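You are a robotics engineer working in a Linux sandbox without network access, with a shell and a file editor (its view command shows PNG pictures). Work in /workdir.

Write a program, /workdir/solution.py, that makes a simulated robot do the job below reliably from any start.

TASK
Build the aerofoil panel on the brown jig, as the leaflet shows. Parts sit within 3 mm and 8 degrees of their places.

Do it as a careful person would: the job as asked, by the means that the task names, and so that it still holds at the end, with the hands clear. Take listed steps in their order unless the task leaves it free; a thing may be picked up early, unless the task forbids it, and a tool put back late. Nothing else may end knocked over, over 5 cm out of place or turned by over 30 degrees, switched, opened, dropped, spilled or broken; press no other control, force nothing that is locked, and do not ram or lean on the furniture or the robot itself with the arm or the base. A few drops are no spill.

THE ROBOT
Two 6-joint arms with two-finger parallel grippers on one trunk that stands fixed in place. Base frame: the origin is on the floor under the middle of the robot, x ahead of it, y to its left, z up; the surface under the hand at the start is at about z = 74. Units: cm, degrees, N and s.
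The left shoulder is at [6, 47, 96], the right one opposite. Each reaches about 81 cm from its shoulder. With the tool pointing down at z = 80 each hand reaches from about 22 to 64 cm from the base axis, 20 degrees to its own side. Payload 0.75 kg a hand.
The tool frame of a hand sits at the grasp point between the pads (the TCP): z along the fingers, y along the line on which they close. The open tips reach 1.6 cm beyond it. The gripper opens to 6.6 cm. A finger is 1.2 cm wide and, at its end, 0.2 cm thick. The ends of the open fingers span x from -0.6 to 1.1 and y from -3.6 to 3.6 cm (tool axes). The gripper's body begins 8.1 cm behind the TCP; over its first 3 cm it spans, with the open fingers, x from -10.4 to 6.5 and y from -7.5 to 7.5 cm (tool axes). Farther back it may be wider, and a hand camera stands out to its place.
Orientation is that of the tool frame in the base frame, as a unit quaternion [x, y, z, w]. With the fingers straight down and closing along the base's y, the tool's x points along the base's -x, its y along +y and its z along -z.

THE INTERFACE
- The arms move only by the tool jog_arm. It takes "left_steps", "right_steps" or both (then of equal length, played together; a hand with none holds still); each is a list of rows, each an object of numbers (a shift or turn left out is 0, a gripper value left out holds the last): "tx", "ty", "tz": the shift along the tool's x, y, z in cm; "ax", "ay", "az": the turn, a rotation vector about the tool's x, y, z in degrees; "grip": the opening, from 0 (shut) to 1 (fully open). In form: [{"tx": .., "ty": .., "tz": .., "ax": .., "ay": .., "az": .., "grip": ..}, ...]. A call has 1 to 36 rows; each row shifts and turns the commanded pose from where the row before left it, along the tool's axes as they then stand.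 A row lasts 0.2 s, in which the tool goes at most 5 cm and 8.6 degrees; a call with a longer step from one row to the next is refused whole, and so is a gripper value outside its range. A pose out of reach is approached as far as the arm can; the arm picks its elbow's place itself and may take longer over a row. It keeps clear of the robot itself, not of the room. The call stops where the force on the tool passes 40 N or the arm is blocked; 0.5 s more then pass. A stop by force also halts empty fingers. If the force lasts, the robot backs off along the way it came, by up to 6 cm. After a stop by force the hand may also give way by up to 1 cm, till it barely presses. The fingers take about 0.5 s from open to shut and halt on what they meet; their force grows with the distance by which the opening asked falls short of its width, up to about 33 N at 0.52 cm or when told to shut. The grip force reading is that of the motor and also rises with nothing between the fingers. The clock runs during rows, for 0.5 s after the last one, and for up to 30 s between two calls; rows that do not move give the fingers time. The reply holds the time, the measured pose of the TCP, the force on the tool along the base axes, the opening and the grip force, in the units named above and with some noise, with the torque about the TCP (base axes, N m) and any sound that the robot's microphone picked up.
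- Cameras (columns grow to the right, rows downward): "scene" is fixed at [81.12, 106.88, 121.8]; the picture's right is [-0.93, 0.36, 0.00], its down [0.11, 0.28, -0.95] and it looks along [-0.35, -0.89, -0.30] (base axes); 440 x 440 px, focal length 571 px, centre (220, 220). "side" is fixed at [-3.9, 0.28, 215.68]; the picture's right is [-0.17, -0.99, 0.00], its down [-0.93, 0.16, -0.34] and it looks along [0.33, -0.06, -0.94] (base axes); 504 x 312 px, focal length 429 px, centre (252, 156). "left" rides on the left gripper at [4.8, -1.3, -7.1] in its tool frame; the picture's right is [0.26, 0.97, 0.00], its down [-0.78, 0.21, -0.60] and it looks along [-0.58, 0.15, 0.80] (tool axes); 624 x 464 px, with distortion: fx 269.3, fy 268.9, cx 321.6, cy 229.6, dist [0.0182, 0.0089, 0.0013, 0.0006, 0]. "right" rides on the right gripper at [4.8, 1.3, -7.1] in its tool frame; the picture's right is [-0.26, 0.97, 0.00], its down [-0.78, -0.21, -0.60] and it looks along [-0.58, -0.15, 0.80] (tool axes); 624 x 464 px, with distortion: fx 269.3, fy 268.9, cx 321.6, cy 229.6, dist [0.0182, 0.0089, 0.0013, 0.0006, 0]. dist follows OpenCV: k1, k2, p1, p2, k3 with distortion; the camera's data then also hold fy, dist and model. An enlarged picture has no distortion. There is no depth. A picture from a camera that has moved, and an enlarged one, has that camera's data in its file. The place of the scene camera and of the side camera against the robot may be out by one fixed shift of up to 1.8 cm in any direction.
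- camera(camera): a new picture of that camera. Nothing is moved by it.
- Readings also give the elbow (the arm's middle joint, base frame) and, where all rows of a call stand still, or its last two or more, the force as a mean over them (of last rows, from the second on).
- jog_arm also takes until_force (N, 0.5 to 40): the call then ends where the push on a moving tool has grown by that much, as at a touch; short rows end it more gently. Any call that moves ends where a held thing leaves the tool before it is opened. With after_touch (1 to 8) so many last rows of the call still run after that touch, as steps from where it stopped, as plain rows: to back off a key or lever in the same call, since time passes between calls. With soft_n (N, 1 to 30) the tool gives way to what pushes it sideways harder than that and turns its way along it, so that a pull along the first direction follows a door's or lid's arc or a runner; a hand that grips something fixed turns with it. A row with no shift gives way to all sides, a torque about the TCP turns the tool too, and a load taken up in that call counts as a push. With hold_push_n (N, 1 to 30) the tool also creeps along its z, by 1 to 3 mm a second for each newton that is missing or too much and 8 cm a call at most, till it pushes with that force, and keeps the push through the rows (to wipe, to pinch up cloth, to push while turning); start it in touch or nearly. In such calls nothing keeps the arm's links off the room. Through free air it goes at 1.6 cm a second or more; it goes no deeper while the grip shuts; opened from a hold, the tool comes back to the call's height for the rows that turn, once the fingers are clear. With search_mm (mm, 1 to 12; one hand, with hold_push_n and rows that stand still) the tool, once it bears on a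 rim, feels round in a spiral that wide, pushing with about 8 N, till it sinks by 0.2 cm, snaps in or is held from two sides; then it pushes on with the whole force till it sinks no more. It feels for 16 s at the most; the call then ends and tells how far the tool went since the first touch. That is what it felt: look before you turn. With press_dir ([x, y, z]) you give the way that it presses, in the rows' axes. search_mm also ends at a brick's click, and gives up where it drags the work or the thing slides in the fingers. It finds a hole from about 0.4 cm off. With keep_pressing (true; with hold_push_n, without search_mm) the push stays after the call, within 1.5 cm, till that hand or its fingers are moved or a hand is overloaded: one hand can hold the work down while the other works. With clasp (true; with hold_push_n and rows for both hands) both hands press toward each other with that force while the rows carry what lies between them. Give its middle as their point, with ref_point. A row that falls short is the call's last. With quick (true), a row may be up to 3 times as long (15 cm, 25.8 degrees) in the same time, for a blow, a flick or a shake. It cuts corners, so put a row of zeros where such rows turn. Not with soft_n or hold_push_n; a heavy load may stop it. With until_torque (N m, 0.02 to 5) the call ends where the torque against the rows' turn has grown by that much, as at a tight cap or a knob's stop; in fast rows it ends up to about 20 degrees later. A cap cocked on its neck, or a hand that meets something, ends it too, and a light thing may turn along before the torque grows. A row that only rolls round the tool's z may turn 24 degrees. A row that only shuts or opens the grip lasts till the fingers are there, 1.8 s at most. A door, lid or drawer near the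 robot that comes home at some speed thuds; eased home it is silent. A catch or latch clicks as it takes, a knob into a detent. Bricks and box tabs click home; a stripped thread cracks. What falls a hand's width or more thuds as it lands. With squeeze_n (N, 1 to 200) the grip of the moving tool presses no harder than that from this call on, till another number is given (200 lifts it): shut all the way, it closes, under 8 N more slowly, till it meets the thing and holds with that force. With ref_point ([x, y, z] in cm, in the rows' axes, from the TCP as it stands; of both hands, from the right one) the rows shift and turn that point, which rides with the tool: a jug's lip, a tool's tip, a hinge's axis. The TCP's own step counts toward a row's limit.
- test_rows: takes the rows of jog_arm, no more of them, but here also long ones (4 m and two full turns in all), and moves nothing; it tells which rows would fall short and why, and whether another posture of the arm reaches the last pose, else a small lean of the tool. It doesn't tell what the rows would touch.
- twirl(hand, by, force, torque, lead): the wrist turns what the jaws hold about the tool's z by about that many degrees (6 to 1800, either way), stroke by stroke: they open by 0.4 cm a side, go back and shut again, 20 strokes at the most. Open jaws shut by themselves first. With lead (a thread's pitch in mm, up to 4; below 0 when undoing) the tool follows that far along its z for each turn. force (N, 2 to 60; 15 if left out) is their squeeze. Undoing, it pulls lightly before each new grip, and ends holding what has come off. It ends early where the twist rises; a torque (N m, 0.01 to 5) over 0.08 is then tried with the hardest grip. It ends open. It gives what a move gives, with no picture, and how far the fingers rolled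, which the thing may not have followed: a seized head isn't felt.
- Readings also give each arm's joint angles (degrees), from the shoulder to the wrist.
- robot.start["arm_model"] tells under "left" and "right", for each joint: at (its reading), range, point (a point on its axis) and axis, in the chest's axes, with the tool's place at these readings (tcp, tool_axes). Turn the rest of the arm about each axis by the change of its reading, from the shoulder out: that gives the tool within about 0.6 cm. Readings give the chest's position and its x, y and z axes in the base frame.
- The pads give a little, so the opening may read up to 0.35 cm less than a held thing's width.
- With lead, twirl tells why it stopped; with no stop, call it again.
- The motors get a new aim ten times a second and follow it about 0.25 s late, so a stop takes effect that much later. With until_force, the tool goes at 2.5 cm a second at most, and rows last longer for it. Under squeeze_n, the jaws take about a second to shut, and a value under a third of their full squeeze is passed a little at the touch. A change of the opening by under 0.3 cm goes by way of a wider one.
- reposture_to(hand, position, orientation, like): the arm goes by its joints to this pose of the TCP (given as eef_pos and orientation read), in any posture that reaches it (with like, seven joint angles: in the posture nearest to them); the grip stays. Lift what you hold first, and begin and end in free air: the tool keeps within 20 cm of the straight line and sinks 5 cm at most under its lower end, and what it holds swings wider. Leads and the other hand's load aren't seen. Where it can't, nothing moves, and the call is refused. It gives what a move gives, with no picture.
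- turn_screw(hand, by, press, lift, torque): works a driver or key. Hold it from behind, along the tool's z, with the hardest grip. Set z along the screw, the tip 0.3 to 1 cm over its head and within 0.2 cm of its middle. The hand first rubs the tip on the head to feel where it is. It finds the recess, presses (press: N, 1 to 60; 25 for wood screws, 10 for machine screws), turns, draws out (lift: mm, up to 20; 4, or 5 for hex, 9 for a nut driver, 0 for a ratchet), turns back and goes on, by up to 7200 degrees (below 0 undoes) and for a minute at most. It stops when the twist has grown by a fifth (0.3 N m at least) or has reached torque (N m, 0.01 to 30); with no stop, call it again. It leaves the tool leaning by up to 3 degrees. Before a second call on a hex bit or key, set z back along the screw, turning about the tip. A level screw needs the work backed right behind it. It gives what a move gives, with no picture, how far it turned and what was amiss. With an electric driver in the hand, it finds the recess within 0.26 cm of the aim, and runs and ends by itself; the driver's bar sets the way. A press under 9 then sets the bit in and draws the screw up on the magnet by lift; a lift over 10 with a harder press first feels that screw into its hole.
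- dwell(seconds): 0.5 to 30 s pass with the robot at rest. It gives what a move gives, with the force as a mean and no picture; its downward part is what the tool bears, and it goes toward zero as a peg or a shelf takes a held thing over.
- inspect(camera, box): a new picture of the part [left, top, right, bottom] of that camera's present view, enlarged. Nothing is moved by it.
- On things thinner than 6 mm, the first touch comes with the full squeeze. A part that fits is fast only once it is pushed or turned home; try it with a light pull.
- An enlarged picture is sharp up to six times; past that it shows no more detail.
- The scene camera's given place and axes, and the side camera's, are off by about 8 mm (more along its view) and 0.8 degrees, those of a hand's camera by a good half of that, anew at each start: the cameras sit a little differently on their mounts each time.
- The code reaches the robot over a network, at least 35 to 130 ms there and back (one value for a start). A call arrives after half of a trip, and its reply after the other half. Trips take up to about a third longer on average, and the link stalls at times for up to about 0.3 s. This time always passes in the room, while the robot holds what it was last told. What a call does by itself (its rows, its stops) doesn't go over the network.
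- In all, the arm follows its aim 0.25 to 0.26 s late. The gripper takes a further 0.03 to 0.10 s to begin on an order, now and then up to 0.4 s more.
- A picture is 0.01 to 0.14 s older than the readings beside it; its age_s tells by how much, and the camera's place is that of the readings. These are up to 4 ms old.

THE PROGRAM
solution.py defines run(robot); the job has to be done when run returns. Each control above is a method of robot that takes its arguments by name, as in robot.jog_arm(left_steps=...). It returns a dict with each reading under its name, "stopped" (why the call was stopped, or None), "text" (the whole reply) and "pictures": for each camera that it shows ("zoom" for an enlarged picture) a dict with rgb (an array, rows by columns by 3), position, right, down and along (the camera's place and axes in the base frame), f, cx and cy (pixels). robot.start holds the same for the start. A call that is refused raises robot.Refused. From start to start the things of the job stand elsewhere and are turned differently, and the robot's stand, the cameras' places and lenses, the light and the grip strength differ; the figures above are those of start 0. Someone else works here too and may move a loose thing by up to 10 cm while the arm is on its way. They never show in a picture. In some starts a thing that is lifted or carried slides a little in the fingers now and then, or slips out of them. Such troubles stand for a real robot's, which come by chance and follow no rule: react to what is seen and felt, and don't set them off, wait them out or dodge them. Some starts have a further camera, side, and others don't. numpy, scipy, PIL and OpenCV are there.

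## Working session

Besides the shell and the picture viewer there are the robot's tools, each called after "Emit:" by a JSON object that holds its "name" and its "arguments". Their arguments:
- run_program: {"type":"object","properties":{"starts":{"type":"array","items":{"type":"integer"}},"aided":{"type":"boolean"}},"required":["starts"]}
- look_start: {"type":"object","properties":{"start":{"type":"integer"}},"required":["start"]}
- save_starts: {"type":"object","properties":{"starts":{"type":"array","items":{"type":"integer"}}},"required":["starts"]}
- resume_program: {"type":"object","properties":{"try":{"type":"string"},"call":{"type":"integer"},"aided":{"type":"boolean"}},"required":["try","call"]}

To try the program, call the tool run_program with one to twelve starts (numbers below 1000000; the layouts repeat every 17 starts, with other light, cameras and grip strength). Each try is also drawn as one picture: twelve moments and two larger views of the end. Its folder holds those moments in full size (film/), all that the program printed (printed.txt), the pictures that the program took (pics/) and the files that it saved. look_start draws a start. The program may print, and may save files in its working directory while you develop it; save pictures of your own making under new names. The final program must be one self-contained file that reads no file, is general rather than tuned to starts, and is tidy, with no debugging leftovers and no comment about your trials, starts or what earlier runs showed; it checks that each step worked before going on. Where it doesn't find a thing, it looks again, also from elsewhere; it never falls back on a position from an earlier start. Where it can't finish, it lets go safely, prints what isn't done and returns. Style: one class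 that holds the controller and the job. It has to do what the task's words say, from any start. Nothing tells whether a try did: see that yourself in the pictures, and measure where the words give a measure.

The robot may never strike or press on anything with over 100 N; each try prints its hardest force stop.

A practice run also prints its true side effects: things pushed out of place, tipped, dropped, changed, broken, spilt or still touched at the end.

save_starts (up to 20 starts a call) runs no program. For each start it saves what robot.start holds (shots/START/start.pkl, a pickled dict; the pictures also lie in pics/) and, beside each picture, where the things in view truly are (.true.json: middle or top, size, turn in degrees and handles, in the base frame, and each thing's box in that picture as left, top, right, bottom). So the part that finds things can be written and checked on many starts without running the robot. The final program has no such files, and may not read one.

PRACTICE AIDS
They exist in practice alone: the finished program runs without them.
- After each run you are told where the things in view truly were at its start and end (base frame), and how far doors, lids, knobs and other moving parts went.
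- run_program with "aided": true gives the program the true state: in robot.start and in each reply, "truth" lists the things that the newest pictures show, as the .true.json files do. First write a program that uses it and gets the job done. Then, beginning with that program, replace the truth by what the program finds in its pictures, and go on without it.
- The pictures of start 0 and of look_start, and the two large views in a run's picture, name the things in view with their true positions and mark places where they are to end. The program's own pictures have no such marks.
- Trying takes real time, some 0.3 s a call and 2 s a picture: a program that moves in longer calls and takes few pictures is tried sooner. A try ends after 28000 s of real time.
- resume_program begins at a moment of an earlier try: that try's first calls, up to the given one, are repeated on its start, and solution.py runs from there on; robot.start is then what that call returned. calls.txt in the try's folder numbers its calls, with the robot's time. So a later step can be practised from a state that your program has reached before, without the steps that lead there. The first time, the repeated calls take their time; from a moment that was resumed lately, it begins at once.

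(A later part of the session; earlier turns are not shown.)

```bash
cd /workdir; cat src/e_core.py
```

```text
class Failed(Exception):
    """A step did not work."""


TROUBLE = Failed, ArithmeticError, IndexError, ValueError, cv2.error     # also those of pictures that make no sense


class PanelBuilder:
    RELAY = 12      # what a change of hands costs in a plan

    def __init__(self, robot):
        self.robot = robot
        self.right, self.left = self.arms = Arm("right", robot.start), Arm("left", robot.start)
        self.jig, self.board, self.fittings = Thing(jig()), Shape(), Shape()
        self.board.add_solid(self.jig.shape.solids[0][0])
        self.fittings.solids = self.jig.shape.solids[1:]
        self.room, self.trunk, self.leaflet = Thing(room()), Thing(trunk(), np.eye(4)), Thing(leaflet())
        self.rack, self.stand = Thing(rack()), Thing(stand())
        for arm in self.arms:
            arm.body = Thing(gripper(6.6), arm.tool())
        self.things = [self.jig, self.room, self.trunk, self.leaflet, self.rack, self.stand,
                       self.right.body, self.left.body]
        self.kinds, self.steps, self.known_pairs = kinds(), leaflet_steps(), {}
        self.hints = []         # kinds of parts, each with a spot that is worth a closer look
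        self.failures = 0       # in the present step
        self.tried = []         # the arms and grasps that it has reached with
        self.reference = self.jig.shape
        self.random = np.random.default_rng(0)
        per_arm = [2.0] * 6 + [0.12] * 3 + [0.4] * 3 + [0.1] * 3
        self.covariance = np.diag(np.array(per_arm * 2 + [5.0, 5.0, 5.0]) ** 2)

    # ------------------------------------------------------------ calls

    def call(self, name, **arguments):
        try:
            reply = getattr(self.robot, name)(**arguments)
        except self.robot.Refused as refusal:
            raise Failed(f"a call was refused: {refusal}")
        for arm in self.arms:
            arm.update(reply)
        self.move_hands()
        return reply

    def move_hands(self):
        """Brings the places of the hands, and of what they hold, up to date."""
        for arm in self.arms:
            arm.body.shape, arm.body.place = gripper(opened(arm.width, 0)), arm.tool()
            if arm.held:
                arm.held.place = arm.tool() @ arm.hold

    def holder(self, thing):
        return next((arm for arm in self.arms if arm.held is thing), None)

    def other(self, arm):
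        return self.arms[1 - self.arms.index(arm)]

    def drive(self, arm, aims, rest=0, width=None, **options):
        """Leads an arm's aim through joint postures, a row for each, and rests for some rows."""
        tools = arm.forward(np.r_[[arm.aim], np.reshape(aims, (-1, 6)), np.zeros((0, 6))])
        steps = np.r_[log6(inv(tools[:-1]) @ tools[1:]) if len(aims) else np.zeros((0, 6)), np.zeros((rest, 6))]
        rows = [dict(zip(("tx", "ty", "tz", "ax", "ay", "az"), map(float, step))) for step in steps]
        if width is not None:
            rows[0]["grip"] = float(np.clip(width / 6.6, 0, 1))
        for first in range(0, len(rows), 36):
            reply = self.call("jog_arm", **{arm.name + "_steps": rows[first:first + 36]}, **options)
            if "the robot's body" in reply["text"]:
                self.trunk.place = shift(0.5) @ self.trunk.place    # it needs more room than was thought
            if reply["stopped"] or "out of reach" in reply["text"]:
                arm.aim, arm.slack, arm.adrift, arm.parked = arm.q + arm.droop(arm.q), np.zeros(6), True, False
                raise Failed(f"the {arm.name} arm did not finish a move: {reply['stopped'] or 'out of reach'}")
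        for aim in aims:
            arm.aim, arm.slack, arm.parked = aim, np.clip(arm.slack + aim - arm.aim, -Arm.PLAY, Arm.PLAY), False

    def pin(self, arm):
        """Rows only shift the aim; where it is in doubt, this sets it outright, a little above the hand."""
        arm.aim, arm.slack = arm.q + arm.droop(arm.q) - [0, 1.5, 0, 0, 0, 0], -Arm.PLAY * [0, 1, 0, 0, 0, 0]
        tool = arm.forward(arm.aim)
        self.call("reposture_to", hand=arm.name, position=tool[:3, 3].tolist(),
                  like=np.insert(arm.aim * arm.signs, 2, 0).tolist(),
                  orientation=Rotation.from_matrix(tool[:3, :3]).as_quat().tolist())
        arm.adrift = False

    @staticmethod
    def spaced(arm, corners, step=3.0, turn=6.0):
        """Postures along straight lines in the joints, close enough together to be rows."""
        path = []
        for a, b in zip(corners[:-1], corners[1:]):
            tools = arm.forward(np.linspace(a, b, 11))
            distance, angle = apart(tools[:-1], tools[1:])
            count = int(np.ceil(max(10 * distance.max() / step, 10 * angle.max() / turn, abs(b - a).max() / 8, 1e-3)))
            path.extend(np.linspace(a, b, count + 1)[1:])

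    def follow(self, arm, postures, load, **options):
        """Takes the joints through postures, each aimed ahead by what its weight, a load and its friction swallow."""
        slack, last, aims = arm.slack, arm.q, []
        for q in postures:
            slack = np.where(abs(q - last) > 0.04, Arm.PLAY * np.sign(q - last), slack)
            aims.append(q + arm.droop(q) + load + slack)
            last = np.where(abs(q - last) > 0.04, q, last)
        self.drive(arm, self.spaced(arm, [arm.aim] + aims, 4.5, 8), **options)

    def clearance(self, shape, places, skip=(), far=1.5):
        """How near a shape comes to the things at each of its places, up to far."""
        others = [thing for thing in self.things if thing not in skip and thing.place is not None]
        rooms = [thing.shape.clearance(shape, inv(thing.place) @ places, far) for thing in others]
        return np.min([np.full(len(places), far)] + rooms, 0)

    def free_room(self, arm, tools, width=None):
        """The clearance of a hand and of what it holds."""
        skip = (arm.held, arm.body)
        room = self.clearance(gripper(opened(arm.width if width is None else width, 0)), tools, skip)
        other = self.other(arm)
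        room = np.fmin(room, elbow_room(arm, arm.joints(tools), other, other.q))
        return room if arm.held is None else np.minimum(room, self.clearance(arm.held.shape, tools @ arm.hold, skip))

    def route(self, arm, goal, width):
        """Postures that lead a hand to a goal through free air: straight if it can be, else over a net of others."""
        nodes = np.array([arm.q, goal])
        ends = arm.tool(nodes)
        rooms = self.free_room(arm, ends, width)

        def free(postures):
            tools = arm.tool(postures)
            distance, angle = apart(ends[:, None], tools)
            need = np.minimum((rooms[:, None] - 0.15 + 0.08 * distance + 0.008 * angle).min(0), 1.2)
            return self.free_room(arm, tools, width) >= need

        if rooms[1] < 0:
            raise Failed(f"there is no room for the {arm.name} hand at a pose")
        if free(self.spaced(arm, nodes, 1.5, 4)).all():
            return nodes
        back = np.array([3, 7, 12])
        drawn_back = arm.joints(np.r_[backed(ends[:, None], back), ends[:, None] @ shift(z=-back),
                                      shift(z=back) @ ends[:, None]])
        others = np.r_[drawn_back.reshape(-1, 6), [(q[0], -5, 100, 0, 80, q[5]) for q in nodes],
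                       np.repeat(nodes, 15, 0) + self.random.normal(0, [5, 4, 7, 8, 8, 12], (30, 6)),
                       np.linspace(*nodes, 60)
                       + self.random.normal([0, -8, 0, 0, 0, 0], [14, 8, 10, 10, 12, 25], (60, 6))]
        others = others[arm.room(others) > 0]
        nodes = np.r_[nodes, others[free(others)]]
        lengths, checked = np.linalg.norm((nodes[:, None] - nodes) * [1, 1, 0.8, 0.4, 0.5, 0.3], axis=2) + 4, set()
        for _ in range(250):
            path = shortest_path(lengths, 0, 1)[1]
            if not path:
                break
            leg = next((leg for leg in zip(path[:-1], path[1:]) if leg not in checked), None)
            if leg is None:
                return nodes[path]
            checked.add(leg)
            if not free(self.spaced(arm, nodes[list(leg)], 1.5, 4)).all():
                lengths[leg] = lengths[leg[::-1]] = np.inf
        raise Failed(f"the {arm.name} arm has no free way")

    def travel(self, arm, goal, rest=2, width=None):
        if arm.adrift:
            self.pin(arm)
        arm.trim = np.eye(4)
        posture = arm.joints(goal)
        if arm.room(posture) < -2:
            raise Failed(f"a pose is out of the {arm.name} arm's reach")
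        if width is not None and width < arm.width - 0.3:
            self.grip(arm, width)
        self.follow(arm, self.spaced(arm, self.route(arm, posture, width)), 0, rest=rest, width=width)
        arm.sag = arm.load()
        if arm.held:
            self.check_grip(arm)

    def grip(self, arm, width):
        self.drive(arm, [], 1, width)

    # ------------------------------------------------------------ looking

    def look(self, arm):
        view = View(self.robot.camera(camera=arm.name)["pictures"][arm.name])
        view.arm, view.q, view.camera = arm, arm.q.copy(), arm.tool() @ arm.mount
        view.fingers, view.free = carry(inv(arm.mount), arm.body.shape.triangles), view.valid.copy()
        for triangle in view.pixel(view.fingers):
            cv2.fillConvexPoly(view.free, np.clip(triangle, -3000, 3000).astype(np.int32), 0)
        return view

    def screens(self, view, but=None):
        """The triangles of all things but one, in a camera's frame."""
        others = [thing for thing in self.things if thing not in (but, view.arm.body) and thing.place is not None]
        return np.concatenate([view.fingers] + [carry(inv(view.camera) @ thing.place, thing.shape.triangles)
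                                                for thing in others])

    def seat_camera(self, arm, view):
        """Finds the camera's true place on the hand from the outline of the open fingers."""
        shape, expected, nothing = fingers(arm.width), inv(arm.mount), np.zeros((0, 3, 3))
        across = np.arange(-1.4, 1.41, 0.07)
        places = expected @ shift(*grid(across, across, np.arange(-1.6, 1.61, 0.2)))
        start = places[view.scores(view.edges(shape, expected, nothing, 6), places, 2).argmax()]
        fit = view.fit(shape, expected, doubt(0.5, 0.3), nothing, (5, 3, 2), start)
        if fit.share > 0.6:
            arm.mount = inv(fit.place)
        return fit.share > 0.6

    def fit_jig(self, view, expected, spread, start):
        """The jig's fit in a picture, and the spread that it allowed for: a wider one if that fits much better."""
        screens, wider = self.screens(view, self.jig), spread + doubt(0.3, 0.2)
        fit = view.fit(self.reference, expected, spread, screens, (5, 3, 2), start)
        if fit.share < 0.7 and fit.count > 10:
            outline = view.edges(self.reference, expected, screens, 6)
            guesses = expected @ shift(*self.random.normal(0, 0.5, (3, 2000)))
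            start, _ = self.climb(lambda places: view.scores(outline, places, 1.5), guesses, [0.15] * 3 + [0.1] * 3, 3)
            other = view.fit(self.reference, expected, wider, screens, (5, 3, 2), start)
            if other.share > fit.share + 0.12:
                return other, wider
        return fit, spread

    def calibrate(self, view, start=None):
        """Finds the jig in a picture and learns from it how the arm differs from its readings."""
        arm, first = view.arm, 15 * self.arms.index(view.arm)
        nudges = np.r_[np.zeros((1, 18)), np.eye(18) * 0.01]
        cameras = arm.calibrated(view.q, arm.errors + nudges[:, :15]) @ arm.mount
        places = inv(cameras) @ self.jig.place @ shift(nudges[:, 15], nudges[:, 16]) @ spin("z", nudges[:, 17])
        expected, J = places[0], np.zeros((6, 33))
        J[:, np.r_[first:first + 15, 30:33]] = log6(inv(expected) @ places[1:]).T / 0.01
        A = adjoint(inv(expected))
        spread = J @ self.covariance @ J.T + A @ doubt(0.04, 0.08) @ A.T
        (place, left_over, share, _, count), spread = self.fit_jig(view, expected, spread, start)
        if share < 0.45 or count < 40:
            return False
        gain = self.covariance @ J.T @ np.linalg.inv(spread)
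        change = gain @ log6(inv(expected) @ place)
        self.covariance = self.covariance - gain @ (spread - left_over) @ gain.T
        for k, each in enumerate(self.arms):
            each.errors = each.errors + change[15 * k:15 * k + 15]
        self.jig.place = self.jig.place @ shift(*change[30:32]) @ spin("z", change[32])
        view.camera = self.jig.place @ inv(place)
        arm.trim = view.camera @ inv(arm.calibrated(view.q, arm.errors) @ arm.mount)
        self.move_hands()
        return True

    def from_above(self, view, z, x=(20, 85), y=(-70, 50), step=0.1):
        """The picture laid out on a level plane: colours, which cells the camera sees, and their places."""
        cells = np.stack(np.meshgrid(np.arange(*x, step), np.arange(*y, step), [z], indexing="ij"), -1)[:, :, 0]
        seen = carry(inv(view.camera), cells)
        pixels = view.pixel(seen)
        visible = (view.sample(view.free, pixels) > 0) & view.inside(pixels) & (seen[..., 2] > 2)
        return np.log(view.sample(view.tone, pixels)), visible, cells

    def find_jig(self, view):
        """The brown board's rough place in the room, and the jig's place in the camera's frame if its slots show."""
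        colour, seen, cells = self.from_above(view, TABLE + BOARD)
        if not seen.any():
            return None, None
        redder = colour[..., :1] - colour[..., 1:]
        than_green, than_blue = np.moveaxis(redder - np.percentile(redder[seen], 20, axis=0), 2, 0)     # table: 0
        warm = np.where(colour[..., 0] > np.log(272), than_blue > 0.17, (than_blue > 0.33) & (than_green > 0.05))
        brown = (seen & warm & (than_green < 0.5)).astype(np.uint8)
        brown = cv2.morphologyEx(brown, cv2.MORPH_CLOSE, np.ones((9, 9), np.uint8))
        brown = cv2.morphologyEx(brown, cv2.MORPH_OPEN, np.ones((35, 35), np.uint8))
        outlines = cv2.findContours(brown, cv2.RETR_EXTERNAL, cv2.CHAIN_APPROX_SIMPLE)[0]
        if not outlines:
            return None, None
        outline = max(outlines, key=cv2.contourArea)
        corners = cells[0, 0, :2] + 0.1 * cv2.boxPoints(cv2.minAreaRect(outline))[:, ::-1]
        short = min(corners[1] - corners[0], corners[2] - corners[1], key=np.linalg.norm)
        yaw = wrap(2 * np.degrees(np.arctan2(short[1], short[0]))) / 2
        rough = shift(*corners.mean(0), TABLE + BOARD) @ spin("z", yaw)
        board = cv2.erode(cv2.fillConvexPoly(0 * brown, cv2.convexHull(outline), 1), np.ones((15, 15), np.uint8))
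        dark = cv2.morphologyEx(colour[..., 0], cv2.MORPH_BLACKHAT, np.ones((15, 15), np.uint8)) > 0.35
        _, _, stats, middles = cv2.connectedComponentsWithStats((dark & seen).astype(np.uint8) & board)
        spots = np.array([(*(cells[0, 0, :2] + 0.1 * middle[::-1]), TABLE + BOARD)
                          for middle, stat in zip(middles[1:], stats[1:]) if 25 < stat[4] < 200]).reshape(-1, 3)
        slots = np.array([(x, y, 0) for x in TABS for y in STATIONS])
        if len(spots) < 10 or cv2.contourArea(outline) < 42000:
            return rough, None
        nearest = np.linalg.norm(carry(rough, slots)[:, None] - spots, axis=2).argmin(1)
        flat = (view.project(spots[nearest]) - view.centre) / view.f
        agree = cv2.findHomography(slots[:, :2], flat, cv2.RANSAC, 2.5 / view.f)[1].ravel() > 0
        rows = agree.reshape(len(TABS), -1)
        if agree.sum() < 10 or rows.sum(1).min() < 3 or not rows.any(0)[[0, -1]].all():     # or it may be a slot off
            return rough, None
        guess = inv(view.camera) @ rough
        _, turn, move = cv2.solvePnP(slots[agree], flat[agree], np.eye(3), None, cv2.Rodrigues(guess[:3, :3])[0],
                                     guess[:3, 3:].copy(), True)
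        return rough, pose(move.ravel(), cv2.Rodrigues(turn)[0])

    def viewpoint(self, arm, target, distance, yaw=0, lean=0, toward=None):
        """A free pose, as near to the wanted one as can be, from which the camera sees a point past the fingers."""
        outward = np.degrees(np.arctan2(*(target - arm.shoulder)[1::-1]))
        toward = outward if toward is None else toward
        turns, leans, towards = grid(np.arange(-180, 180, 20), np.arange(0, 56, 5), [toward, outward])
        costs = abs(turns) / 4 + abs(leans - lean) + 15 * (towards != toward)
        ahead = arm.mount[:3, 3] * [1, 0, 1] + distance * unit([-0.2, 0, 1])
        poses = pose(target) @ leaning(yaw + turns, leans, towards) @ pose(-ahead)
        good = np.nonzero(arm.room(arm.joints(poses)) > 4)[0]
        for some in np.array_split(good[np.argsort(costs[good])], 12):
            free = some[self.free_room(arm, poses[some], 6.6) > 1.4] if len(some) else some
            if len(free):
                return poses[free[0]]
        raise Failed(f"the {arm.name} arm has no view of a place")

    def park(self, arm):
        """Takes a hand out of the way; if the other hand bars it, that one goes first."""
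        if not arm.parked:
            try:
                self.travel(arm, arm.home, 0)
            except Failed:
                self.travel(self.other(arm), self.other(arm).home, 0)
                self.travel(arm, arm.home, 0)
            arm.parked = True

    def picture_of(self, arm, target, distance, *attitude):
        """A picture of a point; if the arm does not get there, it tries from a little elsewhere."""
        for change in (0, 1.5, 3):
            try:
                self.park(self.other(arm))
                spot = target + self.random.normal(size=3) * [change, change, 0]
                self.travel(arm, self.viewpoint(arm, spot, distance + change, *attitude), width=6.6)
                return self.look(arm)
            except Failed:
                self.recover()
        raise Failed(f"the {arm.name} camera does not get a view of a place")

    def sight_jig(self, arm):
        """Looks over the table, and again at whatever is brown, till the jig shows well enough to calibrate on."""
        for y, x in zip(*grid((-5, -25, 15), (52, 40, 64))):
            target = np.array([x, y, TABLE]) if self.jig.place is None else self.jig.place[:3, 3]
            for _ in range(3):
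                try:
                    view = self.picture_of(arm, target, 38)
                except Failed:
                    break
                rough, start = self.find_jig(view)
                if rough is None:
                    break
                if start is not None:
                    self.jig.place = rough if self.jig.place is None else self.jig.place
                    if self.calibrate(view, start):
                        return
                target = rough[:3, 3] + self.random.normal(size=3) * [2, 2, 0]
        raise Failed("the jig was not found")

    def get_bearings(self):
        """Finds the jig and calibrates both arms on it."""
        for arm in self.arms:
            if not self.seat_camera(arm, View(self.robot.start["pictures"][arm.name])):
                self.park(arm)
                self.seat_camera(arm, self.look(arm))
        for arm in self.arms:
            self.sight_jig(arm)
            self.furnish()
            for y, distance, yaw, lean, toward in ((6, 26, 0, 0, 0), (12, 19, 0, 0, 0), (8, 20, 0, 25, 0),
                                                   (8, 20, 40, 0, 40), (4, 20, 80, 25, 90), (4, 20, 130, 20, 40),
                                                   (8, 19, 180, 35, 0)):
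                target = carry(self.jig.place, (0, y * arm.side, 0))
                self.calibrate(self.picture_of(arm, target, distance, -arm.side * yaw, lean, -arm.side * toward))
        along = self.covariance[:, 30:]
        self.covariance = self.covariance - along @ np.linalg.solve(along[30:], along.T)
        self.furnish()

    def furnish(self):
        """Sets the room by the jig, and keeps the hands off the space behind it till the leaflet has been found."""
        self.room.place, self.leaflet.place = self.jig.place, self.jig.place @ shift(12, 0, -BOARD)
```

```bash
cd /workdir; cat src/g_plan.py src/i_job.py
```

```text
    # ------------------------------------------------------------ planning

    def reach_costs(self, poses):
        """For rows of a hand's poses, what it costs the arms to get there: the right arm's columns, then the left's."""
        room = np.concatenate([arm.room(arm.joints(poses)) for arm in self.arms], 1)
        return np.where(room > 3, np.maximum(14 - room, 0) / 5, np.inf)

    def access_costs(self, thing, places, tools, openings, lift):
        """The same for each place of a part and each grasp, where the open hand has to come and go from above."""
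        poses = places[:, None] @ tools
        costs = np.max([self.reach_costs(way) for way in (poses, shift(z=4) @ poses, backed(poses, 3.5))], 0)
        poses = np.tile(poses, (1, 2, 1, 1))
        costs[poses[..., 2, 2] > -0.5] = np.inf
        costs += np.maximum((poses @ self.right.mount)[..., 2, 2] + 0.75, 0) * 5
        skip = [thing] + [arm.body for arm in self.arms]
        for opening in np.unique(openings):
            chosen = np.isfinite(costs) & (np.r_[openings, openings] == opening)
            if chosen.any():
                room = np.minimum(*(self.clearance(gripper(opening), way, skip, 0.7)
                                    for way in (shift(z=lift) @ poses[chosen], backed(poses[chosen], 2.5))))
                costs[chosen] += np.where(room > 0.03, 5 * np.maximum(0.7 - room, 0), np.inf)
        return costs

    def table_places(self, thing):
        """Places on free parts of the table where a part may be put down."""
        x, y = grid(np.arange(-20, 21, 3), np.arange(-48, 30, 3))
        spots = self.jig.place @ shift(x, y, 1 - BOARD)
        ball = Shape().box(span(0, 1), span(0, 1), (0, 1))
        need = np.ptp(thing.shape.cloud, axis=0).max() / 2 + 2.5
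        spots = spots[self.clearance(ball, spots, [thing, self.room] + [arm.body for arm in self.arms], need) >= need]
        if thing.kind.long or not len(spots):
            return np.zeros((0, 4, 4))
        distances = [abs(np.linalg.norm(spots[:, :2, 3] - arm.shoulder[:2], axis=1) - 38) for arm in self.arms]
        best = sorted({each.argmin() for each in (*distances, np.maximum(*distances))})
        places = spots[best, None] @ shift(z=-1) @ spin("z", np.arange(0, 360, 20)) @ thing.kind.rests[0]
        return places.reshape(-1, 4, 4)

    def meeting_places(self):
        """Places in the air, between the arms, where a part may change hands."""
        x, y, z = self.random.uniform((32, -12, TABLE + 16), (46, 6, TABLE + 30), (700, 3)).T
        return shift(x, y, z) @ pose(R=Rotation.random(len(x), random_state=self.random).as_matrix())

    def covered(self, thing):
        """Whether a seated part keeps this one from being lifted."""
        unseated = [other for other in self.things if not other.seat]
        return self.clearance(thing.shape, shift(z=1.1) @ thing.place[None], unseated)[0] < -0.2

    def reluctance(self, tools, last_is_held):
        """What the grasps cost on top, so that other ways are taken after a failure or many tries of the same."""
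        repeats = np.zeros((2, len(tools)))
        for arm, tool in self.tried:
            distance, angle = apart(tool, tools)
            repeats[self.arms.index(arm)] += (distance < 1) & (angle < 20)
        repeats[:, -1] *= not last_is_held
        chance = np.random.default_rng(self.failures).random(repeats.size) * min(2.5 * self.failures, 12)
        return 5 * np.maximum(repeats.ravel() - 2, 0) + chance

    def plan(self, thing, seat):
        """The cheapest way to bring a part to its seat, over changes of hands and of grasp.

        Gives the cost and the first move: a method and its arguments."""
        kind, holder = thing.kind, self.holder(thing)
        if not holder and self.covered(thing):
            return np.inf, None, None
        grasps = kind.grasps + ([(inv(holder.hold), holder.span, 0.0)] if holder else [])
        tools, widths, own = (np.array(column) for column in zip(*grasps))
        n, own = len(grasps), np.r_[own, own]
        own = own + self.reluctance(tools, bool(holder))
        sources = thing.place @ kind.turns
        goals = (shift(z=kind.drops)[:, None] @ self.jig.place @ seat.place @ kind.turns).reshape(-1, 4, 4)
        seating = self.access_costs(thing, goals, tools, opened(widths, 0.5), 0)
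        seating += 6 * np.repeat(kind.drops - kind.drops[0], len(kind.turns))[:, None]
        graph = np.full((2 * n + 2, 2 * n + 2), np.inf)
        if holder:
            now = self.arms.index(holder) * n + n - 1
            distance, angle = apart(tools[-1], tools)
            alike = now - n + 1 + np.nonzero((distance < 0.5) & (angle < 8))[0]
            seating[:, now] = seating[:, alike].min(1) + 8 * holder.misses
            graph[-2, now] = 1
        else:
            taking = np.maximum(*(self.access_costs(thing, sources, tools, opened(widths, by), 0.3)
                                  for by in (1.4, 0.1)))
            graph[-2, :-2] = taking.min(0) + own / 2 + 1
        graph[:-2, -1] = seating.min(0) + own + 1
        relays, moves = None, {}
        if (graph[-2] + graph[:, -1]).min() > self.RELAY + 6:
            relays = [(places, self.reach_costs(places[:, None] @ tools))
                      for places in (self.meeting_places(), self.table_places(thing))]
            relays[1][1][np.tile((relays[1][0][:, None] @ tools)[..., 2, 2] > -0.5, 2)] = np.inf
            air, table = (np.isfinite(costs).T.astype(np.float32) @ np.isfinite(costs) > 0 for _, costs in relays)
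            air &= np.arange(2 * n)[:, None] // n != np.arange(2 * n) // n
            if holder:
                air[:, [n - 1, 2 * n - 1]] = table[:, [n - 1, 2 * n - 1]] = False
        for _ in range(1500):
            if relays:
                graph[:-2, :-2] = np.where(air, self.RELAY, np.where(table, 1.3 * self.RELAY, np.inf)) + own / 2
            total, route = shortest_path(graph, 2 * n, 2 * n + 1)
            route = route[1:-1]
            if not route:
                break
            untried = [pair for pair in zip(route[:-1], route[1:]) if pair not in moves]
            if not untried:
                arm, grasp = self.arms[route[0] // n], grasps[route[0] % n]
                if not holder:
                    return total, self.pick, (arm, thing, sources[taking[:, route[0]].argmin()], grasp)
                if len(route) == 1:
                    return total, self.insert, (arm, seat, goals[seating[:, route[0]].argmin()])
                return total, *moves[route[0], route[1]]
            a, b = untried[0]
            giver, taker = self.arms[a // n], self.arms[b // n]
            if air[a, b]:
                air[a] &= np.tile(self.side_by_side(kind, grasps[a % n]) + [False] * bool(holder), 2)
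                place = self.meeting(thing, *relays[0], (a, b), (grasps[a % n], grasps[b % n])) if air[a, b] else None
                air[a, b] = place is not None
                if air[a, b]:
                    moves[a, b] = self.hand_over, (giver, taker, place, grasps[b % n])
            else:
                places, costs = relays[1]
                for node in (a, b):
                    if node not in moves:
                        moves[node] = costs[:, node] = self.access_costs(
                            thing, places, tools[[node % n]], opened(widths[[node % n]]), 0.3)[:, node // n]
                        table[node] = table[:, node] = table[node] & np.isfinite(costs + costs[:, [node]]).any(0)
                if table[a, b]:
                    moves[a, b] = self.put_down, (giver, places[(costs[:, a] + costs[:, b]).argmin()])
        return np.inf, None, None

    def side_by_side(self, kind, grasp):
        """Which of a kind's grasps leave room for this one at the same time, also as the hands come and go."""
        key = kind.name, grasp[0].tobytes()
        if key not in self.known_pairs:
            tools, widths, _ = (np.array(column) for column in zip(*kind.grasps))
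            room = np.zeros(len(tools))
            for width in np.unique(widths):
                others = inv(grasp[0]) @ tools[widths == width]
                hand, other = gripper(opened(grasp[1], 0.8)), gripper(opened(width))
                room[widths == width] = np.min([hand.clearance(other, shift(z=leaving) @ others @ shift(z=-coming), 0.4)
                                                for coming, leaving in ((0, 0), (6, 0), (0, 6))], 0)
            self.known_pairs[key] = list(room > 0.3)
        return self.known_pairs[key]

    def meeting(self, thing, places, costs, nodes, grasps):
        """The best of some places for two hands to hold a part at once, if any will do."""
        arms = [self.arms[2 * node // costs.shape[1]] for node in nodes]
        total = costs[:, nodes].sum(1)
        places, total = places[np.isfinite(total)], total[np.isfinite(total)]
        postures = [[arm.joints(places @ grasp[0] @ shift(z=-back)) for back in (0, 6)]
                    for arm, grasp in zip(arms, grasps)]
        for arm, (at, before) in zip(arms, postures):
            reachable = (arm.room(before) > 3) & (abs(before[:, 0]) < 76)
            total += abs(at - arm.q).max(1) / 150 + np.where(reachable, 0, np.inf)
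        total[~(elbow_room(arms[0], postures[0][0], arms[1], postures[1][0]) > 2)] = np.inf
        skip = [thing] + [arm.body for arm in arms]
        for k in np.argsort(total)[:min(6, np.isfinite(total).sum())]:
            hands = [(gripper(3.0), places[[k]] @ grasp[0] @ shift(z=np.array([0, -6]))) for grasp in grasps]
            shapes = [(thing.shape, places[[k]])] + hands
            if all(self.clearance(shape, at, skip, 3).min() >= 3 for shape, at in shapes):
                return places[k]
        return None

    # ------------------------------------------------------------ the job

    def view_of(self, arm, x, y, distance, *attitude):
        """A picture of a spot of the table, given from the jig."""
        view = self.picture_of(arm, carry(self.jig.place, (x, y, -BOARD)), distance, *attitude)
        self.read_colours(view)
        return view

    def survey(self):
        """Finds the rack with the ribs, the stand, the leaflet and the loose parts."""
        left, right = self.left, self.right
        leaflet_views = [self.view_of(left, 13, 12, 32)]
        for y, distance in ((33, 32), (33, 36), (29, 28), (37, 40)):
            views = [self.view_of(left, -2, y, distance), self.view_of(left, -2, y, distance - 6, -90, 25, -90)]
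            if self.find_rack(views):
                break
        else:
            raise Failed("the rack was not found")
        for y, distance in ((8, 32), (4, 27), (11, 36)):
            bar_views = [self.view_of(arm, -21, y * arm.side, distance) for arm in (left, right)]
            if self.find_stand(bar_views):
                break
        leaflet_views.append(self.view_of(right, 13, -12, 32))
        self.find_leaflet(leaflet_views)
        for view in leaflet_views + bar_views:
            self.read_colours(view)
        for view in leaflet_views + bar_views[1:]:
            self.scan(view)
        for x in (19, 7, -6, -19):
            self.scan(self.view_of(right, x, -40, 32))
        for name, kind in self.kinds.items():
            if kind.long:
                self.find_bars(bar_views, kind, self.wanted(name))
        for name, kind in self.kinds.items():
            self.search(kind, self.wanted(name))

    def wanted(self, name):
        return sum(seat.name == name and not self.filled(seat) for seat in self.steps)

    def loose(self, kind):
        return [thing for thing in self.things if thing.kind is kind and thing.seat is None]

    def next_hint(self, kind):
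        """The newest spot, in the jig's frame, that hinted at a kind of part and has no known part on it."""
        for k, (hinted, spot) in reversed(list(enumerate(self.hints))):
            if hinted is kind:
                del self.hints[k]
                parts = [thing for thing in self.things if thing.kind and not thing.seat]
                if all(np.linalg.norm(carry(part.place, part.shape.cloud.mean(0)) - spot) > 2.5 for part in parts):
                    return carry(inv(self.jig.place), spot)[:2]
        return None

    def search(self, kind, count=1):
        """Looks for parts of a kind till so many are known: closely where there were hints, then all over the table."""
        spots = [(x, y) for x in (-20, -7, 6, 19) for y in (-44, -28, -10, 10, 28) if x < 15 or abs(y) > 20]
        spots = list(self.random.normal(spots, 2))
        here = np.array([-20, 0] if kind.long else [0, -20])
        views, examined = [], []
        while spots and len(self.loose(kind)) < count:
            hint = self.next_hint(kind) if len(views) % 3 < 2 else None
            here = spots.pop(np.linalg.norm(spots - here, axis=1).argmin()) if hint is None else hint
            try:
                views.append(self.view_of(self.nearer(here), *here, 33 if kind.long else 26 if hint is None else 21))
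                if kind.long:
                    self.find_bars(views[-3:], kind, count - len(self.loose(kind)))
                elif not kind.slender:
                    self.scan(views[-1], [kind])
                spot = self.stray_spot(views[-1], kind) if len(self.loose(kind)) < count and self.failures else None
                if spot is not None and all(np.linalg.norm(spot - other) > 4 for other in examined):
                    examined.append(spot)
                    self.examine(spot, kind)
            except Failed:
                continue

    def nearer(self, spot):
        """The arm for a spot that is given from the jig."""
        return self.left if spot[1] > 8 else self.right

    def examine(self, spot, kind):
        """Looks at a spot from above and from two sides for a part that has fallen there."""
        here = carry(inv(self.jig.place), spot)[:2]
        views = []
        for lean, toward in ((0, 0), (30, -70), (30, 70)):
            views.append(self.view_of(self.nearer(here), *here, 20 + kind.sizes[2] / 2, toward, lean, toward))
            self.calibrate(views[-1])
        self.find_fallen(views, kind)

    def recover(self):
        """Takes the hands up from whatever they are at, and puts aside a part whose hold can't be made out."""
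        for arm in self.arms:
            try:
                if self.free_room(arm, arm.tool()[None])[0] < 1.4:
                    self.glide(arm, shift(z=5) @ arm.tool())
                if arm.held:
                    try:
                        self.measure_hold(arm)
                    except Failed:
                        if arm.held:
                            self.set_aside(arm)
            except TROUBLE as failure:
                print(failure)

    def advance(self, seat):
        """Makes the next move toward a filled seat; a part that lies on the jig is dealt with before the others."""
        kind = self.kinds[seat.name]
        if not any(arm.held for arm in self.arms):
            self.search(kind, self.wanted(seat.name) if self.failures else 1)
        loose = self.loose(kind)
        parts = list(filter(self.holder, loose)) or list(filter(self.over_jig, loose)) or loose
        if not parts:
            raise Failed(f"no {seat.name} was found")
        for part in parts:
            if not self.holder(part) and not part.stuck and max(self.misfit(part, self.jig.place @ seat.place)) < 1.2:
                return self.settle(part, seat, self.look_at_seat(part))
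        _, move, arguments = min((self.plan(part, seat) for part in parts), key=lambda plan: plan[0])
        if move:
            return move(*arguments)
        for part in parts if self.failures % 2 else ():
            if self.holder(part):
                self.set_aside(self.holder(part))
            elif self.failures == 1:
                self.forget(part)
            else:
                self.drag_clear(part)
        raise Failed(f"there is no way to bring the {seat.name} to its place")

    def over_jig(self, thing):
        return self.board.gap(carry(inv(self.jig.place) @ thing.place, thing.shape.cloud) * [1, 1, 0], 1).min() <= 0

    def filled(self, seat):
        return any(thing.seat is seat for thing in self.things)

    def fill(self, seat):
        """Brings a part to a seat, move by move, with a new plan after each."""
        self.failures, self.tried = 0, []
        for _ in range(50):
            if self.filled(seat):
                self.reference = Shape().add(self.jig.shape, np.eye(4))
                for thing in self.things:
                    if thing.seat and "rib" in thing.seat.name:
                        self.reference.add(thing.shape, thing.seat.place)
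                return
            try:
                self.advance(seat)
            except TROUBLE as failure:
                print(failure)
                self.recover()
                self.failures += 1
            if self.failures > 12:
                break
        raise Failed(f"gave up on the {seat.name}")

    def check_panel(self):
        """Looks the panel over from both ends; a part in doubt loses its seat. The ribs hold the lower spar."""
        views = []
        for arm in self.arms:
            for y, lean in ((11, 0), (2, 15)):
                views.append(self.view_of(arm, -1, y * arm.side, 25, 0, lean, 0))
                self.calibrate(views[-1])
        for thing in [thing for thing in self.things if thing.seat in self.steps[1:]]:
            place = thing.place
            shown = [len(view.edges(thing.shape, inv(view.camera) @ place, self.screens(view, thing))[0])
                     for view in views]
            best = [views[k] for k in np.argsort(shown)[::-1]]
            beside, over = self.measure_seat(views[::2] if thing.kind.long else best[:2], thing, place)
            if beside > (0.16 if thing.kind.shoves else 0.22) or over > 0.22:
                thing.seat, thing.stuck = None, False
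            thing.place = place

    def leave(self):
        """Lets go of everything and takes the hands clear, with three tries for each."""
        for arm in self.arms * 3:
            try:
                if arm.held:
                    self.set_aside(arm)
                self.park(arm)
            except TROUBLE as failure:
                print(failure)
                self.recover()

    def build(self):
        try:
            self.get_bearings()
            self.survey()
            for seat in self.steps:
                self.fill(seat)
            self.check_panel()
            for seat in self.steps:
                self.fill(seat)
        except TROUBLE as failure:
            print(failure)
        self.leave()
        missing = [f"{seat.name} (part {k + 1})" for k, seat in enumerate(self.steps) if not self.filled(seat)]
        print("Not done: " + ", ".join(missing) if missing else "The panel is built.")
```

```bash
cd /workdir; cat src/h_move.py
```

```text
    # ------------------------------------------------------------ fine moves

    def glide(self, arm, *goals, **options):
        """Takes a hand along straight lines through poses."""
        tools = []
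        for a, b in zip((arm.tool(), *goals), goals):
            distance, angle = apart(a, b)
            shares = np.linspace(0, 1, int(max(distance / 0.9, angle / 4)) + 2)[1:, None]
            tools.extend(a @ exp6(log6(inv(a) @ b) * shares))
        postures = arm.joints(np.array(tools))
        if arm.room(postures).min() < -8:
            raise Failed(f"a way is out of the {arm.name} arm's reach")
        self.follow(arm, postures, arm.sag, **options)

    def nudge(self, arm, goal):
        """One correction of the aim toward a pose; a joint that has to turn back is first taken across its play."""
        miss = arm.joints(goal) - arm.q
        if not abs(miss).max() < 20 or abs(arm.load()).max() > 6:
            raise Failed(f"the {arm.name} arm does not get to a pose")
        crossing = np.where(abs(miss) > 0.04, np.sign(miss) * Arm.PLAY - arm.slack, 0)
        self.drive(arm, self.spaced(arm, [arm.aim, arm.aim + 0.9 * miss + 0.8 * crossing]))

    def correct(self, arm, goal, tolerance, tries=4, points=((0, 0, 1.6),), sink=0.0):
        """Corrects a hand till some points of it are near enough; it may stay too low by sink."""
        for k in range(tries):
            miss = carry(arm.tool(), points) - carry(goal, points)
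            low = np.clip(-miss[:, 2].mean(), 0, sink)
            worst = np.linalg.norm((miss + [0, 0, low]) * [1, 1, 0.3 if sink else 1], axis=1).max()
            if worst < tolerance * (1 + 0.1 * k):
                break
            self.nudge(arm, shift(z=-low) @ goal)

    def steady(self, arm, *target, **options):
        """The same in free air, where the arm's load can be read off."""
        self.correct(arm, *target, **options)
        arm.sag = arm.load()

    def lower(self, arm, goal, push=0.6, way=np.array([0, 0, -1.0])):
        """Takes a hand down, or another way, to a pose, or till it bears on something with its aim so far ahead."""
        for _ in range(18):
            rest = (goal - arm.tool())[:3, 3] @ way
            if rest < 0.05 or arm.strain() @ way > push:
                break
            self.nudge(arm, pose(-way * max(rest - 0.45, -0.1)) @ goal)

    # ------------------------------------------------------------ handling the parts

    def measure_hold(self, arm, views=None, fresh=False):
        """Finds how a part lies in the fingers. Tells whether it lies much as before, so that the plan still holds.

        It is flat between the pads, but may have slid or turned; one just picked up may be the other way round."""
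        self.check_grip(arm)
        thing, views, pads = arm.held, views or [self.look(arm)], shift(0.24, 0, 1.2)
        thing.place = arm.tool() @ arm.anchor
        leeways = [0.25, 0.04, 0.25, 0.7, 4, 0.7], [0.7, 0.04, 0.7, 0.7, 13, 0.7]
        if not self.track(views, thing, arm.tool() @ pads, leeways, thing.place @ thing.kind.twins if fresh else ()):
            raise Failed("a held part does not show")
        arm.hold = inv(arm.tool()) @ thing.place
        if apart(arm.hold, arm.anchor)[1] > 90:
            arm.anchor = arm.hold
            return False
        slide = log6(inv(pads) @ arm.hold @ inv(arm.anchor) @ pads) * [1, 0, 1, 0, 1, 0]
        if np.linalg.norm(slide[:3]) < 0.45 and abs(slide[4]) < 7:
            return True
        arm.anchor = pads @ exp6(slide) @ inv(pads) @ arm.anchor
        return False

    def check_grip(self, arm):
        """A part that has left the fingers is to be looked for along the way since it was last felt there."""
        thing = arm.held
        if not arm.grips(arm.span):
            arm.held = None
            self.hints.extend((thing.kind, spot) for spot in np.linspace(thing.felt_at, thing.place[:3, 3], 3)[:-1])
            self.forget(thing)
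            raise Failed(f"the {thing.kind.name} is no longer in the fingers")
        thing.felt_at = thing.place[:3, 3]

    def close_on(self, arm, thing, grasp, away):
        """Brings the open fingers round a part, along a way that a function of the distance gives, and shuts them."""
        tool, width, _ = grasp
        goal = thing.place @ tool
        self.glide(arm, away(goal, 3.5), away(goal, 2.6), width=opened(width))
        self.steady(arm, away(goal, 2.4), 0.25, sink=0.4)
        self.glide(arm, away(goal, 0.35))
        self.steady(arm, goal, 0.12)
        off = log6(inv(arm.tool()) @ goal)
        if np.linalg.norm(off[:3]) > 0.6:
            raise Failed("the fingers did not get round a part")
        self.drive(arm, [], 2, 0, squeeze_n=thing.kind.squeeze)
        if not arm.grips(width):
            self.grip(arm, opened(width))
            self.glide(arm, away(goal, 6))
            raise Failed("the fingers did not close on a part")
        arm.held, arm.span, arm.misses, thing.stuck = thing, width, 0, False
        arm.hold = arm.anchor = exp6(off * [1, 0, 1, 0, 1, 0]) @ inv(tool)
        self.check_grip(arm)

    def open_to_look(self, arm, poses, width):
        """A picture from the first of some poses that will do, with the fingers as wide open as there is room for."""
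        for tool in poses[arm.room(arm.joints(poses)) > 0]:
            for opening, need in ((6.6, 0.5), (opened(width), 0.1)):
                if self.free_room(arm, tool[None], opening)[0] > need:
                    self.travel(arm, tool, width=opening)
                    return self.look(arm)
        raise Failed(f"the {arm.name} hand has no room in front of a part")

    def pick(self, arm, thing, place, grasp):
        """Looks at a part once more from close by and, if it lies as planned for, takes and lifts it."""
        thing.place = place
        self.tried.append((arm, grasp[0]))
        self.park(self.other(arm))
        in_front = backed(place @ grasp[0], np.array([6.5, 5.5, 4.5, 3.5, 2.6]))
        self.find_again(self.open_to_look(arm, in_front, grasp[1]), thing)
        distance, angle = apart(place, thing.place)
        if distance < 1.0 and angle < 10:
            self.close_on(arm, thing, grasp, backed)
            self.glide(arm, shift(z=5) @ arm.tool())
            self.measure_hold(arm, fresh=True)

    def hand_over(self, giver, taker, place, grasp):
        thing = giver.held
        self.tried.append((taker, grasp[0]))
        self.park(taker)
        self.travel(giver, place @ inv(giver.hold))
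        if not self.measure_hold(giver):
            return
        view = self.open_to_look(taker, thing.place @ grasp[0] @ shift(z=-np.array([6, 5, 4])), grasp[1])
        held_at = thing.place
        if not self.track([view], thing, held_at @ grasp[0], [[0.3, 0.3, 0.3, 1, 1, 1]]):
            raise Failed("the second hand does not see the part")
        along = (inv(held_at) @ thing.place)[1, 3]
        if thing.kind.long and abs(along) > 1.2:
            giver.hold = giver.anchor = giver.hold @ shift(y=along)
            return self.move_hands()
        taker.trim, thing.place = held_at @ inv(thing.place), held_at
        self.close_on(taker, thing, grasp, lambda tool, distance: tool @ shift(z=-distance))
        giver.held = None
        self.grip(giver, opened(giver.span, 0.8))
        self.glide(giver, giver.tool() @ shift(z=-7))
        self.park(giver)
        self.measure_hold(taker)

    def let_go(self, arm, by):
        """Eases off, so that the fingers don't sink as they open, and opens them till they are free."""
        self.follow(arm, [arm.q], arm.sag)
        self.grip(arm, opened(arm.span, by))
        if arm.width > opened(arm.span, by) + 0.2:
            self.grip(arm, opened(arm.width, 0.5))
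        arm.held = None
        self.glide(arm, backed(arm.tool(), 6))

    def put_down(self, arm, place):
        self.park(self.other(arm))
        self.travel(arm, shift(z=4) @ place @ inv(arm.hold))
        if self.measure_hold(arm):
            self.glide(arm, shift(z=0.7) @ place @ inv(arm.hold))
            self.lower(arm, shift(z=-0.5) @ place @ inv(arm.hold), 0.35)
            self.let_go(arm, 1.4)

    def set_aside(self, arm):
        """Lets go of whatever a hand holds just above a free part of the table."""
        x, y, yaw = grid(np.arange(-21, 16, 3), np.arange(-48, 46, 3), np.arange(0, 360, 45))
        depth = max(carry(arm.hold, arm.held.shape.cloud)[:, 2].max(), 1.7)
        tools = self.jig.place @ shift(x, y, depth + 0.4 - BOARD) @ pointing(yaw)
        tools = tools[arm.room(arm.joints(tools)) > 8]
        beside_jig = carry(self.jig.place, (-5, 30 * arm.side, 0))
        tools = tools[np.argsort(np.linalg.norm(tools[:, :3, 3] - beside_jig, axis=1))]
        self.park(self.other(arm))
        for some in np.array_split(tools, 30):
            room = self.clearance(arm.held.shape, shift(z=1.6) @ some @ arm.hold, [arm.held, arm.body], 1.9)
            some = some[room >= 1.9]
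            some = some[self.free_room(arm, shift(z=1.2) @ some) > 1.4] if len(some) else some
            if len(some):
                self.travel(arm, shift(z=5) @ some[0])
                self.glide(arm, shift(z=1.2) @ some[0])
                self.lower(arm, some[0], 0.35)
                self.forget(arm.held)
                return self.let_go(arm, 2.5)
        raise Failed("there is no room to put a part down")

    def look_from(self, *arms):
        """Pictures from hands that are over the jig, each measured against it."""
        views = [self.look(arm) for arm in arms]
        for view in views:
            self.calibrate(view)
        return views

    def watch(self, arm):
        """Measures the jig and the hold in one picture; the other hand looks at the end of a long part."""
        return self.measure_hold(arm, self.look_from(*[self.other(arm)] * arm.held.kind.long, arm))

    def misfit(self, thing, place):
        """How far the ends of a part lie beside, and how far above, where they would at a place."""
        ends = thing.shape.ends()
        misses = min(carry(thing.place @ thing.kind.turns, ends) - carry(place, ends), key=lambda each: abs(each).sum())
        return np.linalg.norm(misses[:, :2], axis=1).max(), misses[:, 2].max()

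    def has_sunk_in(self, arm, place, height):
        """Whether a held part lies at a place, or so high above it at the most.

        The tilt of a long part in the fingers is easily mistaken, so that one is also measured from its place."""
        thing = arm.held
        views = self.look_from(*[self.other(arm)] * thing.kind.long, arm)
        self.measure_hold(arm, views)
        if np.less(self.misfit(thing, place), (0.3, height)).all():
            return True
        return thing.kind.long and np.less(self.measure_seat(views, thing, place), (0.3, height)).all()

    def rub(self, arm, size):
        """Moves a hand's aim to and fro, along the span and across it, while it bears on something."""
        tool, load = arm.tool(), arm.load()
        moves = [shift(y=size), shift(y=-size), shift(0.6 * size, 0.6 * size), shift(-0.6 * size, -0.6 * size),
                 shift(-0.6 * size, 0.4 * size), shift(0.6 * size, -0.4 * size), shift()]
        self.follow(arm, np.repeat(arm.joints(np.array(moves) @ tool), 3, 0), load)

    def insert(self, arm, seat, goal):
        """Lines a held part up over its seat, lowers it in, and lets go once it is seen to be in."""
        thing, helper = arm.held, self.other(arm)
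        drop = goal[2, 3] - (self.jig.place @ seat.place)[2, 3]

        def above(height):
            return shift(z=height - drop) @ goal @ inv(arm.hold)

        if not thing.kind.long:
            self.park(helper)
        self.travel(arm, above(seat.depth + 4))
        if thing.kind.long:
            end = carry(self.jig.place, (seat.place[0, 3], 17 * helper.side, 1))
            self.travel(helper, self.viewpoint(helper, end, 21), width=6.6)
            if not self.watch(arm):
                return
        self.glide(arm, above(seat.depth + 1.3))
        for enough in (0.6, 0.75, 0.9):
            for height, tolerance in ((0.9, 0.2), (0.65, 0.075)):
                if not self.watch(arm):
                    return
                self.steady(arm, above(seat.depth + height), tolerance, 9, carry(arm.hold, thing.shape.ends()), 0.4)
            for size in (0, 0.3, 0.5):
                if size:
                    self.rub(arm, size)
                self.lower(arm, above(drop - 0.15))
                if self.has_sunk_in(arm, goal, enough * (seat.depth - drop)):
                    self.let_go(arm, 0.5)
                    self.grip(arm, 6.6)
                    return self.settle(thing, seat, self.look_from(*[helper] * thing.kind.long, arm))
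            self.glide(arm, shift(z=seat.depth + 1.3 - (thing.place[2, 3] - goal[2, 3] + drop)) @ arm.tool())
        arm.misses += 1
        raise Failed(f"the {seat.name} does not go in")

    def point_at(self, spot, but=None):
        """Brings the shut fingers of a hand to just above a spot on the jig. Gives the arm and its pose at the spot."""
        yaw, lean, toward = grid(np.arange(-180, 180, 30), np.arange(0, 41, 10), (-45, 0, 45))
        tools = pose(spot) @ leaning(yaw, lean, toward) @ shift(-0.24, 0, -1.62)
        costs = self.access_costs(but, np.eye(4)[None], tools, np.zeros(len(tools)), 0)[0] + np.tile(lean / 10, 2)
        if not np.isfinite(costs.min()):
            raise Failed("no hand can get at a part to press on it")
        arm, tool = self.arms[costs.argmin() // len(tools)], tools[costs.argmin() % len(tools)]
        self.park(self.other(arm))
        self.travel(arm, shift(z=3.5) @ tool, width=0)
        self.look_from(arm)
        self.glide(arm, shift(z=0.9) @ tool)
        self.steady(arm, shift(z=0.7) @ tool, 0.12, sink=0.3)
        return arm, tool

    def shove(self, spot, way, distance):
        """Pushes a spot of a part sideways."""
        arm, tool = self.point_at(spot - 1.2 * way)
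        self.steady(arm, tool, 0.12)
        self.lower(arm, pose((distance + 1.2) * way) @ tool, 0.7, way)
        clear = pose(-0.8 * way) @ arm.tool()
        self.glide(arm, clear, shift(z=5) @ clear)

    def press(self, thing, place):
        """Shoves a part toward its place if it can be; else presses on its highest spot and draws it that way."""
        there = min(thing.place @ thing.kind.turns, key=lambda each: apart(each, place)[1])
        for spot, way in thing.kind.shoves:
            way = place[:3, :3] @ way
            distance = (carry(place, spot) - carry(there, spot)) @ way
            if distance > 0.13:
                return self.shove(carry(there, spot), way, distance)
        depths = (carry(there, thing.kind.spots) - carry(place, thing.kind.spots))[:, 2]
        spot = thing.kind.spots[depths.argmax()]
        arm, tool = self.point_at(carry(there, spot), thing)
        self.lower(arm, shift(z=-max(depths.max(), 0) - 0.4) @ tool, 0.7)
        way = (carry(place, spot * [1, 1, 0]) - carry(there, spot * [1, 1, 0]))[:2]
        if np.linalg.norm(way) > 0.15:
            self.correct(arm, shift(*np.clip(way, -0.5, 0.5)) @ arm.tool(), 0.07, 5)
        self.glide(arm, shift(z=5) @ arm.tool())

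    def drag_clear(self, thing):
        """Draws a part that lies too close to something for any grasp into the open, with shut fingers on its top."""
        heading, distance = grid(np.arange(0, 360, 30), 0.8 * np.arange(1, 8))
        moves = spin("z", heading) @ shift(distance) @ spin("z", -heading)
        tools, widths, _ = (np.array(column) for column in zip(*thing.kind.grasps))
        costs = self.access_costs(thing, moves @ thing.place, tools, opened(widths), 0.3).min(1) + 0.3 * distance
        skip = [thing, self.room] + [arm.body for arm in self.arms]
        room = self.clearance(thing.shape, shift(z=0.3) @ moves @ thing.place, skip, 3)
        costs[np.minimum.accumulate(room.reshape(12, -1), 1).ravel() < -0.1] = np.inf
        try:
            if np.isfinite(costs.min()):
                best = (costs - room).argmin()
                line = shift(z=np.arange(0, 6, 0.05)) @ thing.place @ pose(thing.shape.solids[0][0].mean(0))
                top = line[thing.shape.gap((inv(thing.place) @ line)[:, :3, 3], 1) <= 0][-1]
                arm, tool = self.point_at(top[:3, 3], thing)
                self.lower(arm, shift(z=-0.8) @ tool, 0.5)
                way = pose(np.linspace(0, moves[best, :3, 3], int(distance[best] / 0.3) + 2)[1:]) @ arm.tool()
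                self.follow(arm, arm.joints(way), arm.load(), rest=1)
                self.glide(arm, shift(z=5) @ arm.tool())
        finally:
            self.forget(thing)

    def look_at_seat(self, thing):
        """New pictures of a part on the jig, of a long part one of either end."""
        x, y = (inv(self.jig.place) @ thing.place)[:2, 3]
        spots = [(self.right, -14), (self.left, 14)] if thing.kind.long else [(self.nearer((x, y)), y)]
        views = []
        for arm, y in spots:
            views.append(self.view_of(arm, x, y, 22, 0, self.random.uniform(0, 30), self.random.uniform(-60, 60)))
            self.calibrate(views[-1])
        return views

    def measure_seat(self, views, thing, place):
        """How far a part that should be at a place lies beside it and above it; infinitely far if it does not show."""
        guesses = list(place @ thing.kind.twins) + ([thing.place] if max(self.misfit(thing, place)) > 0.5 else [])
        thing.place = place @ shift(thing.kind.midway)
        leeways = [0.15, 0.15, 0.2, 1, 1.5, 0.7], thing.kind.play
        if self.track(views, thing, place, leeways, guesses) > thing.kind.clarity:
            beside, over = self.misfit(thing, place)
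            if over > -0.2:
                return beside, over
        return np.inf, np.inf

    def settle(self, thing, seat, views):
        """Makes sure that a part lies in its seat: presses it home if it is a little off, and looks again."""
        place, thing.seat, thing.stuck = self.jig.place @ seat.place, None, True
        beside, over = self.measure_seat(views, thing, place)
        for attempt in range(5):
            if attempt:
                if beside < 2:
                    self.press(thing, place)
                beside, over = self.measure_seat(self.look_at_seat(thing), thing, place)
            allowed = np.array([0.15 if thing.kind.shoves else 0.19, 0.19]) + 0.02 * attempt
            if beside < allowed[0] and over < allowed[1]:
                thing.place, thing.seat = place, seat
                return
        raise Failed(f"the {seat.name} does not sit in its place")
```

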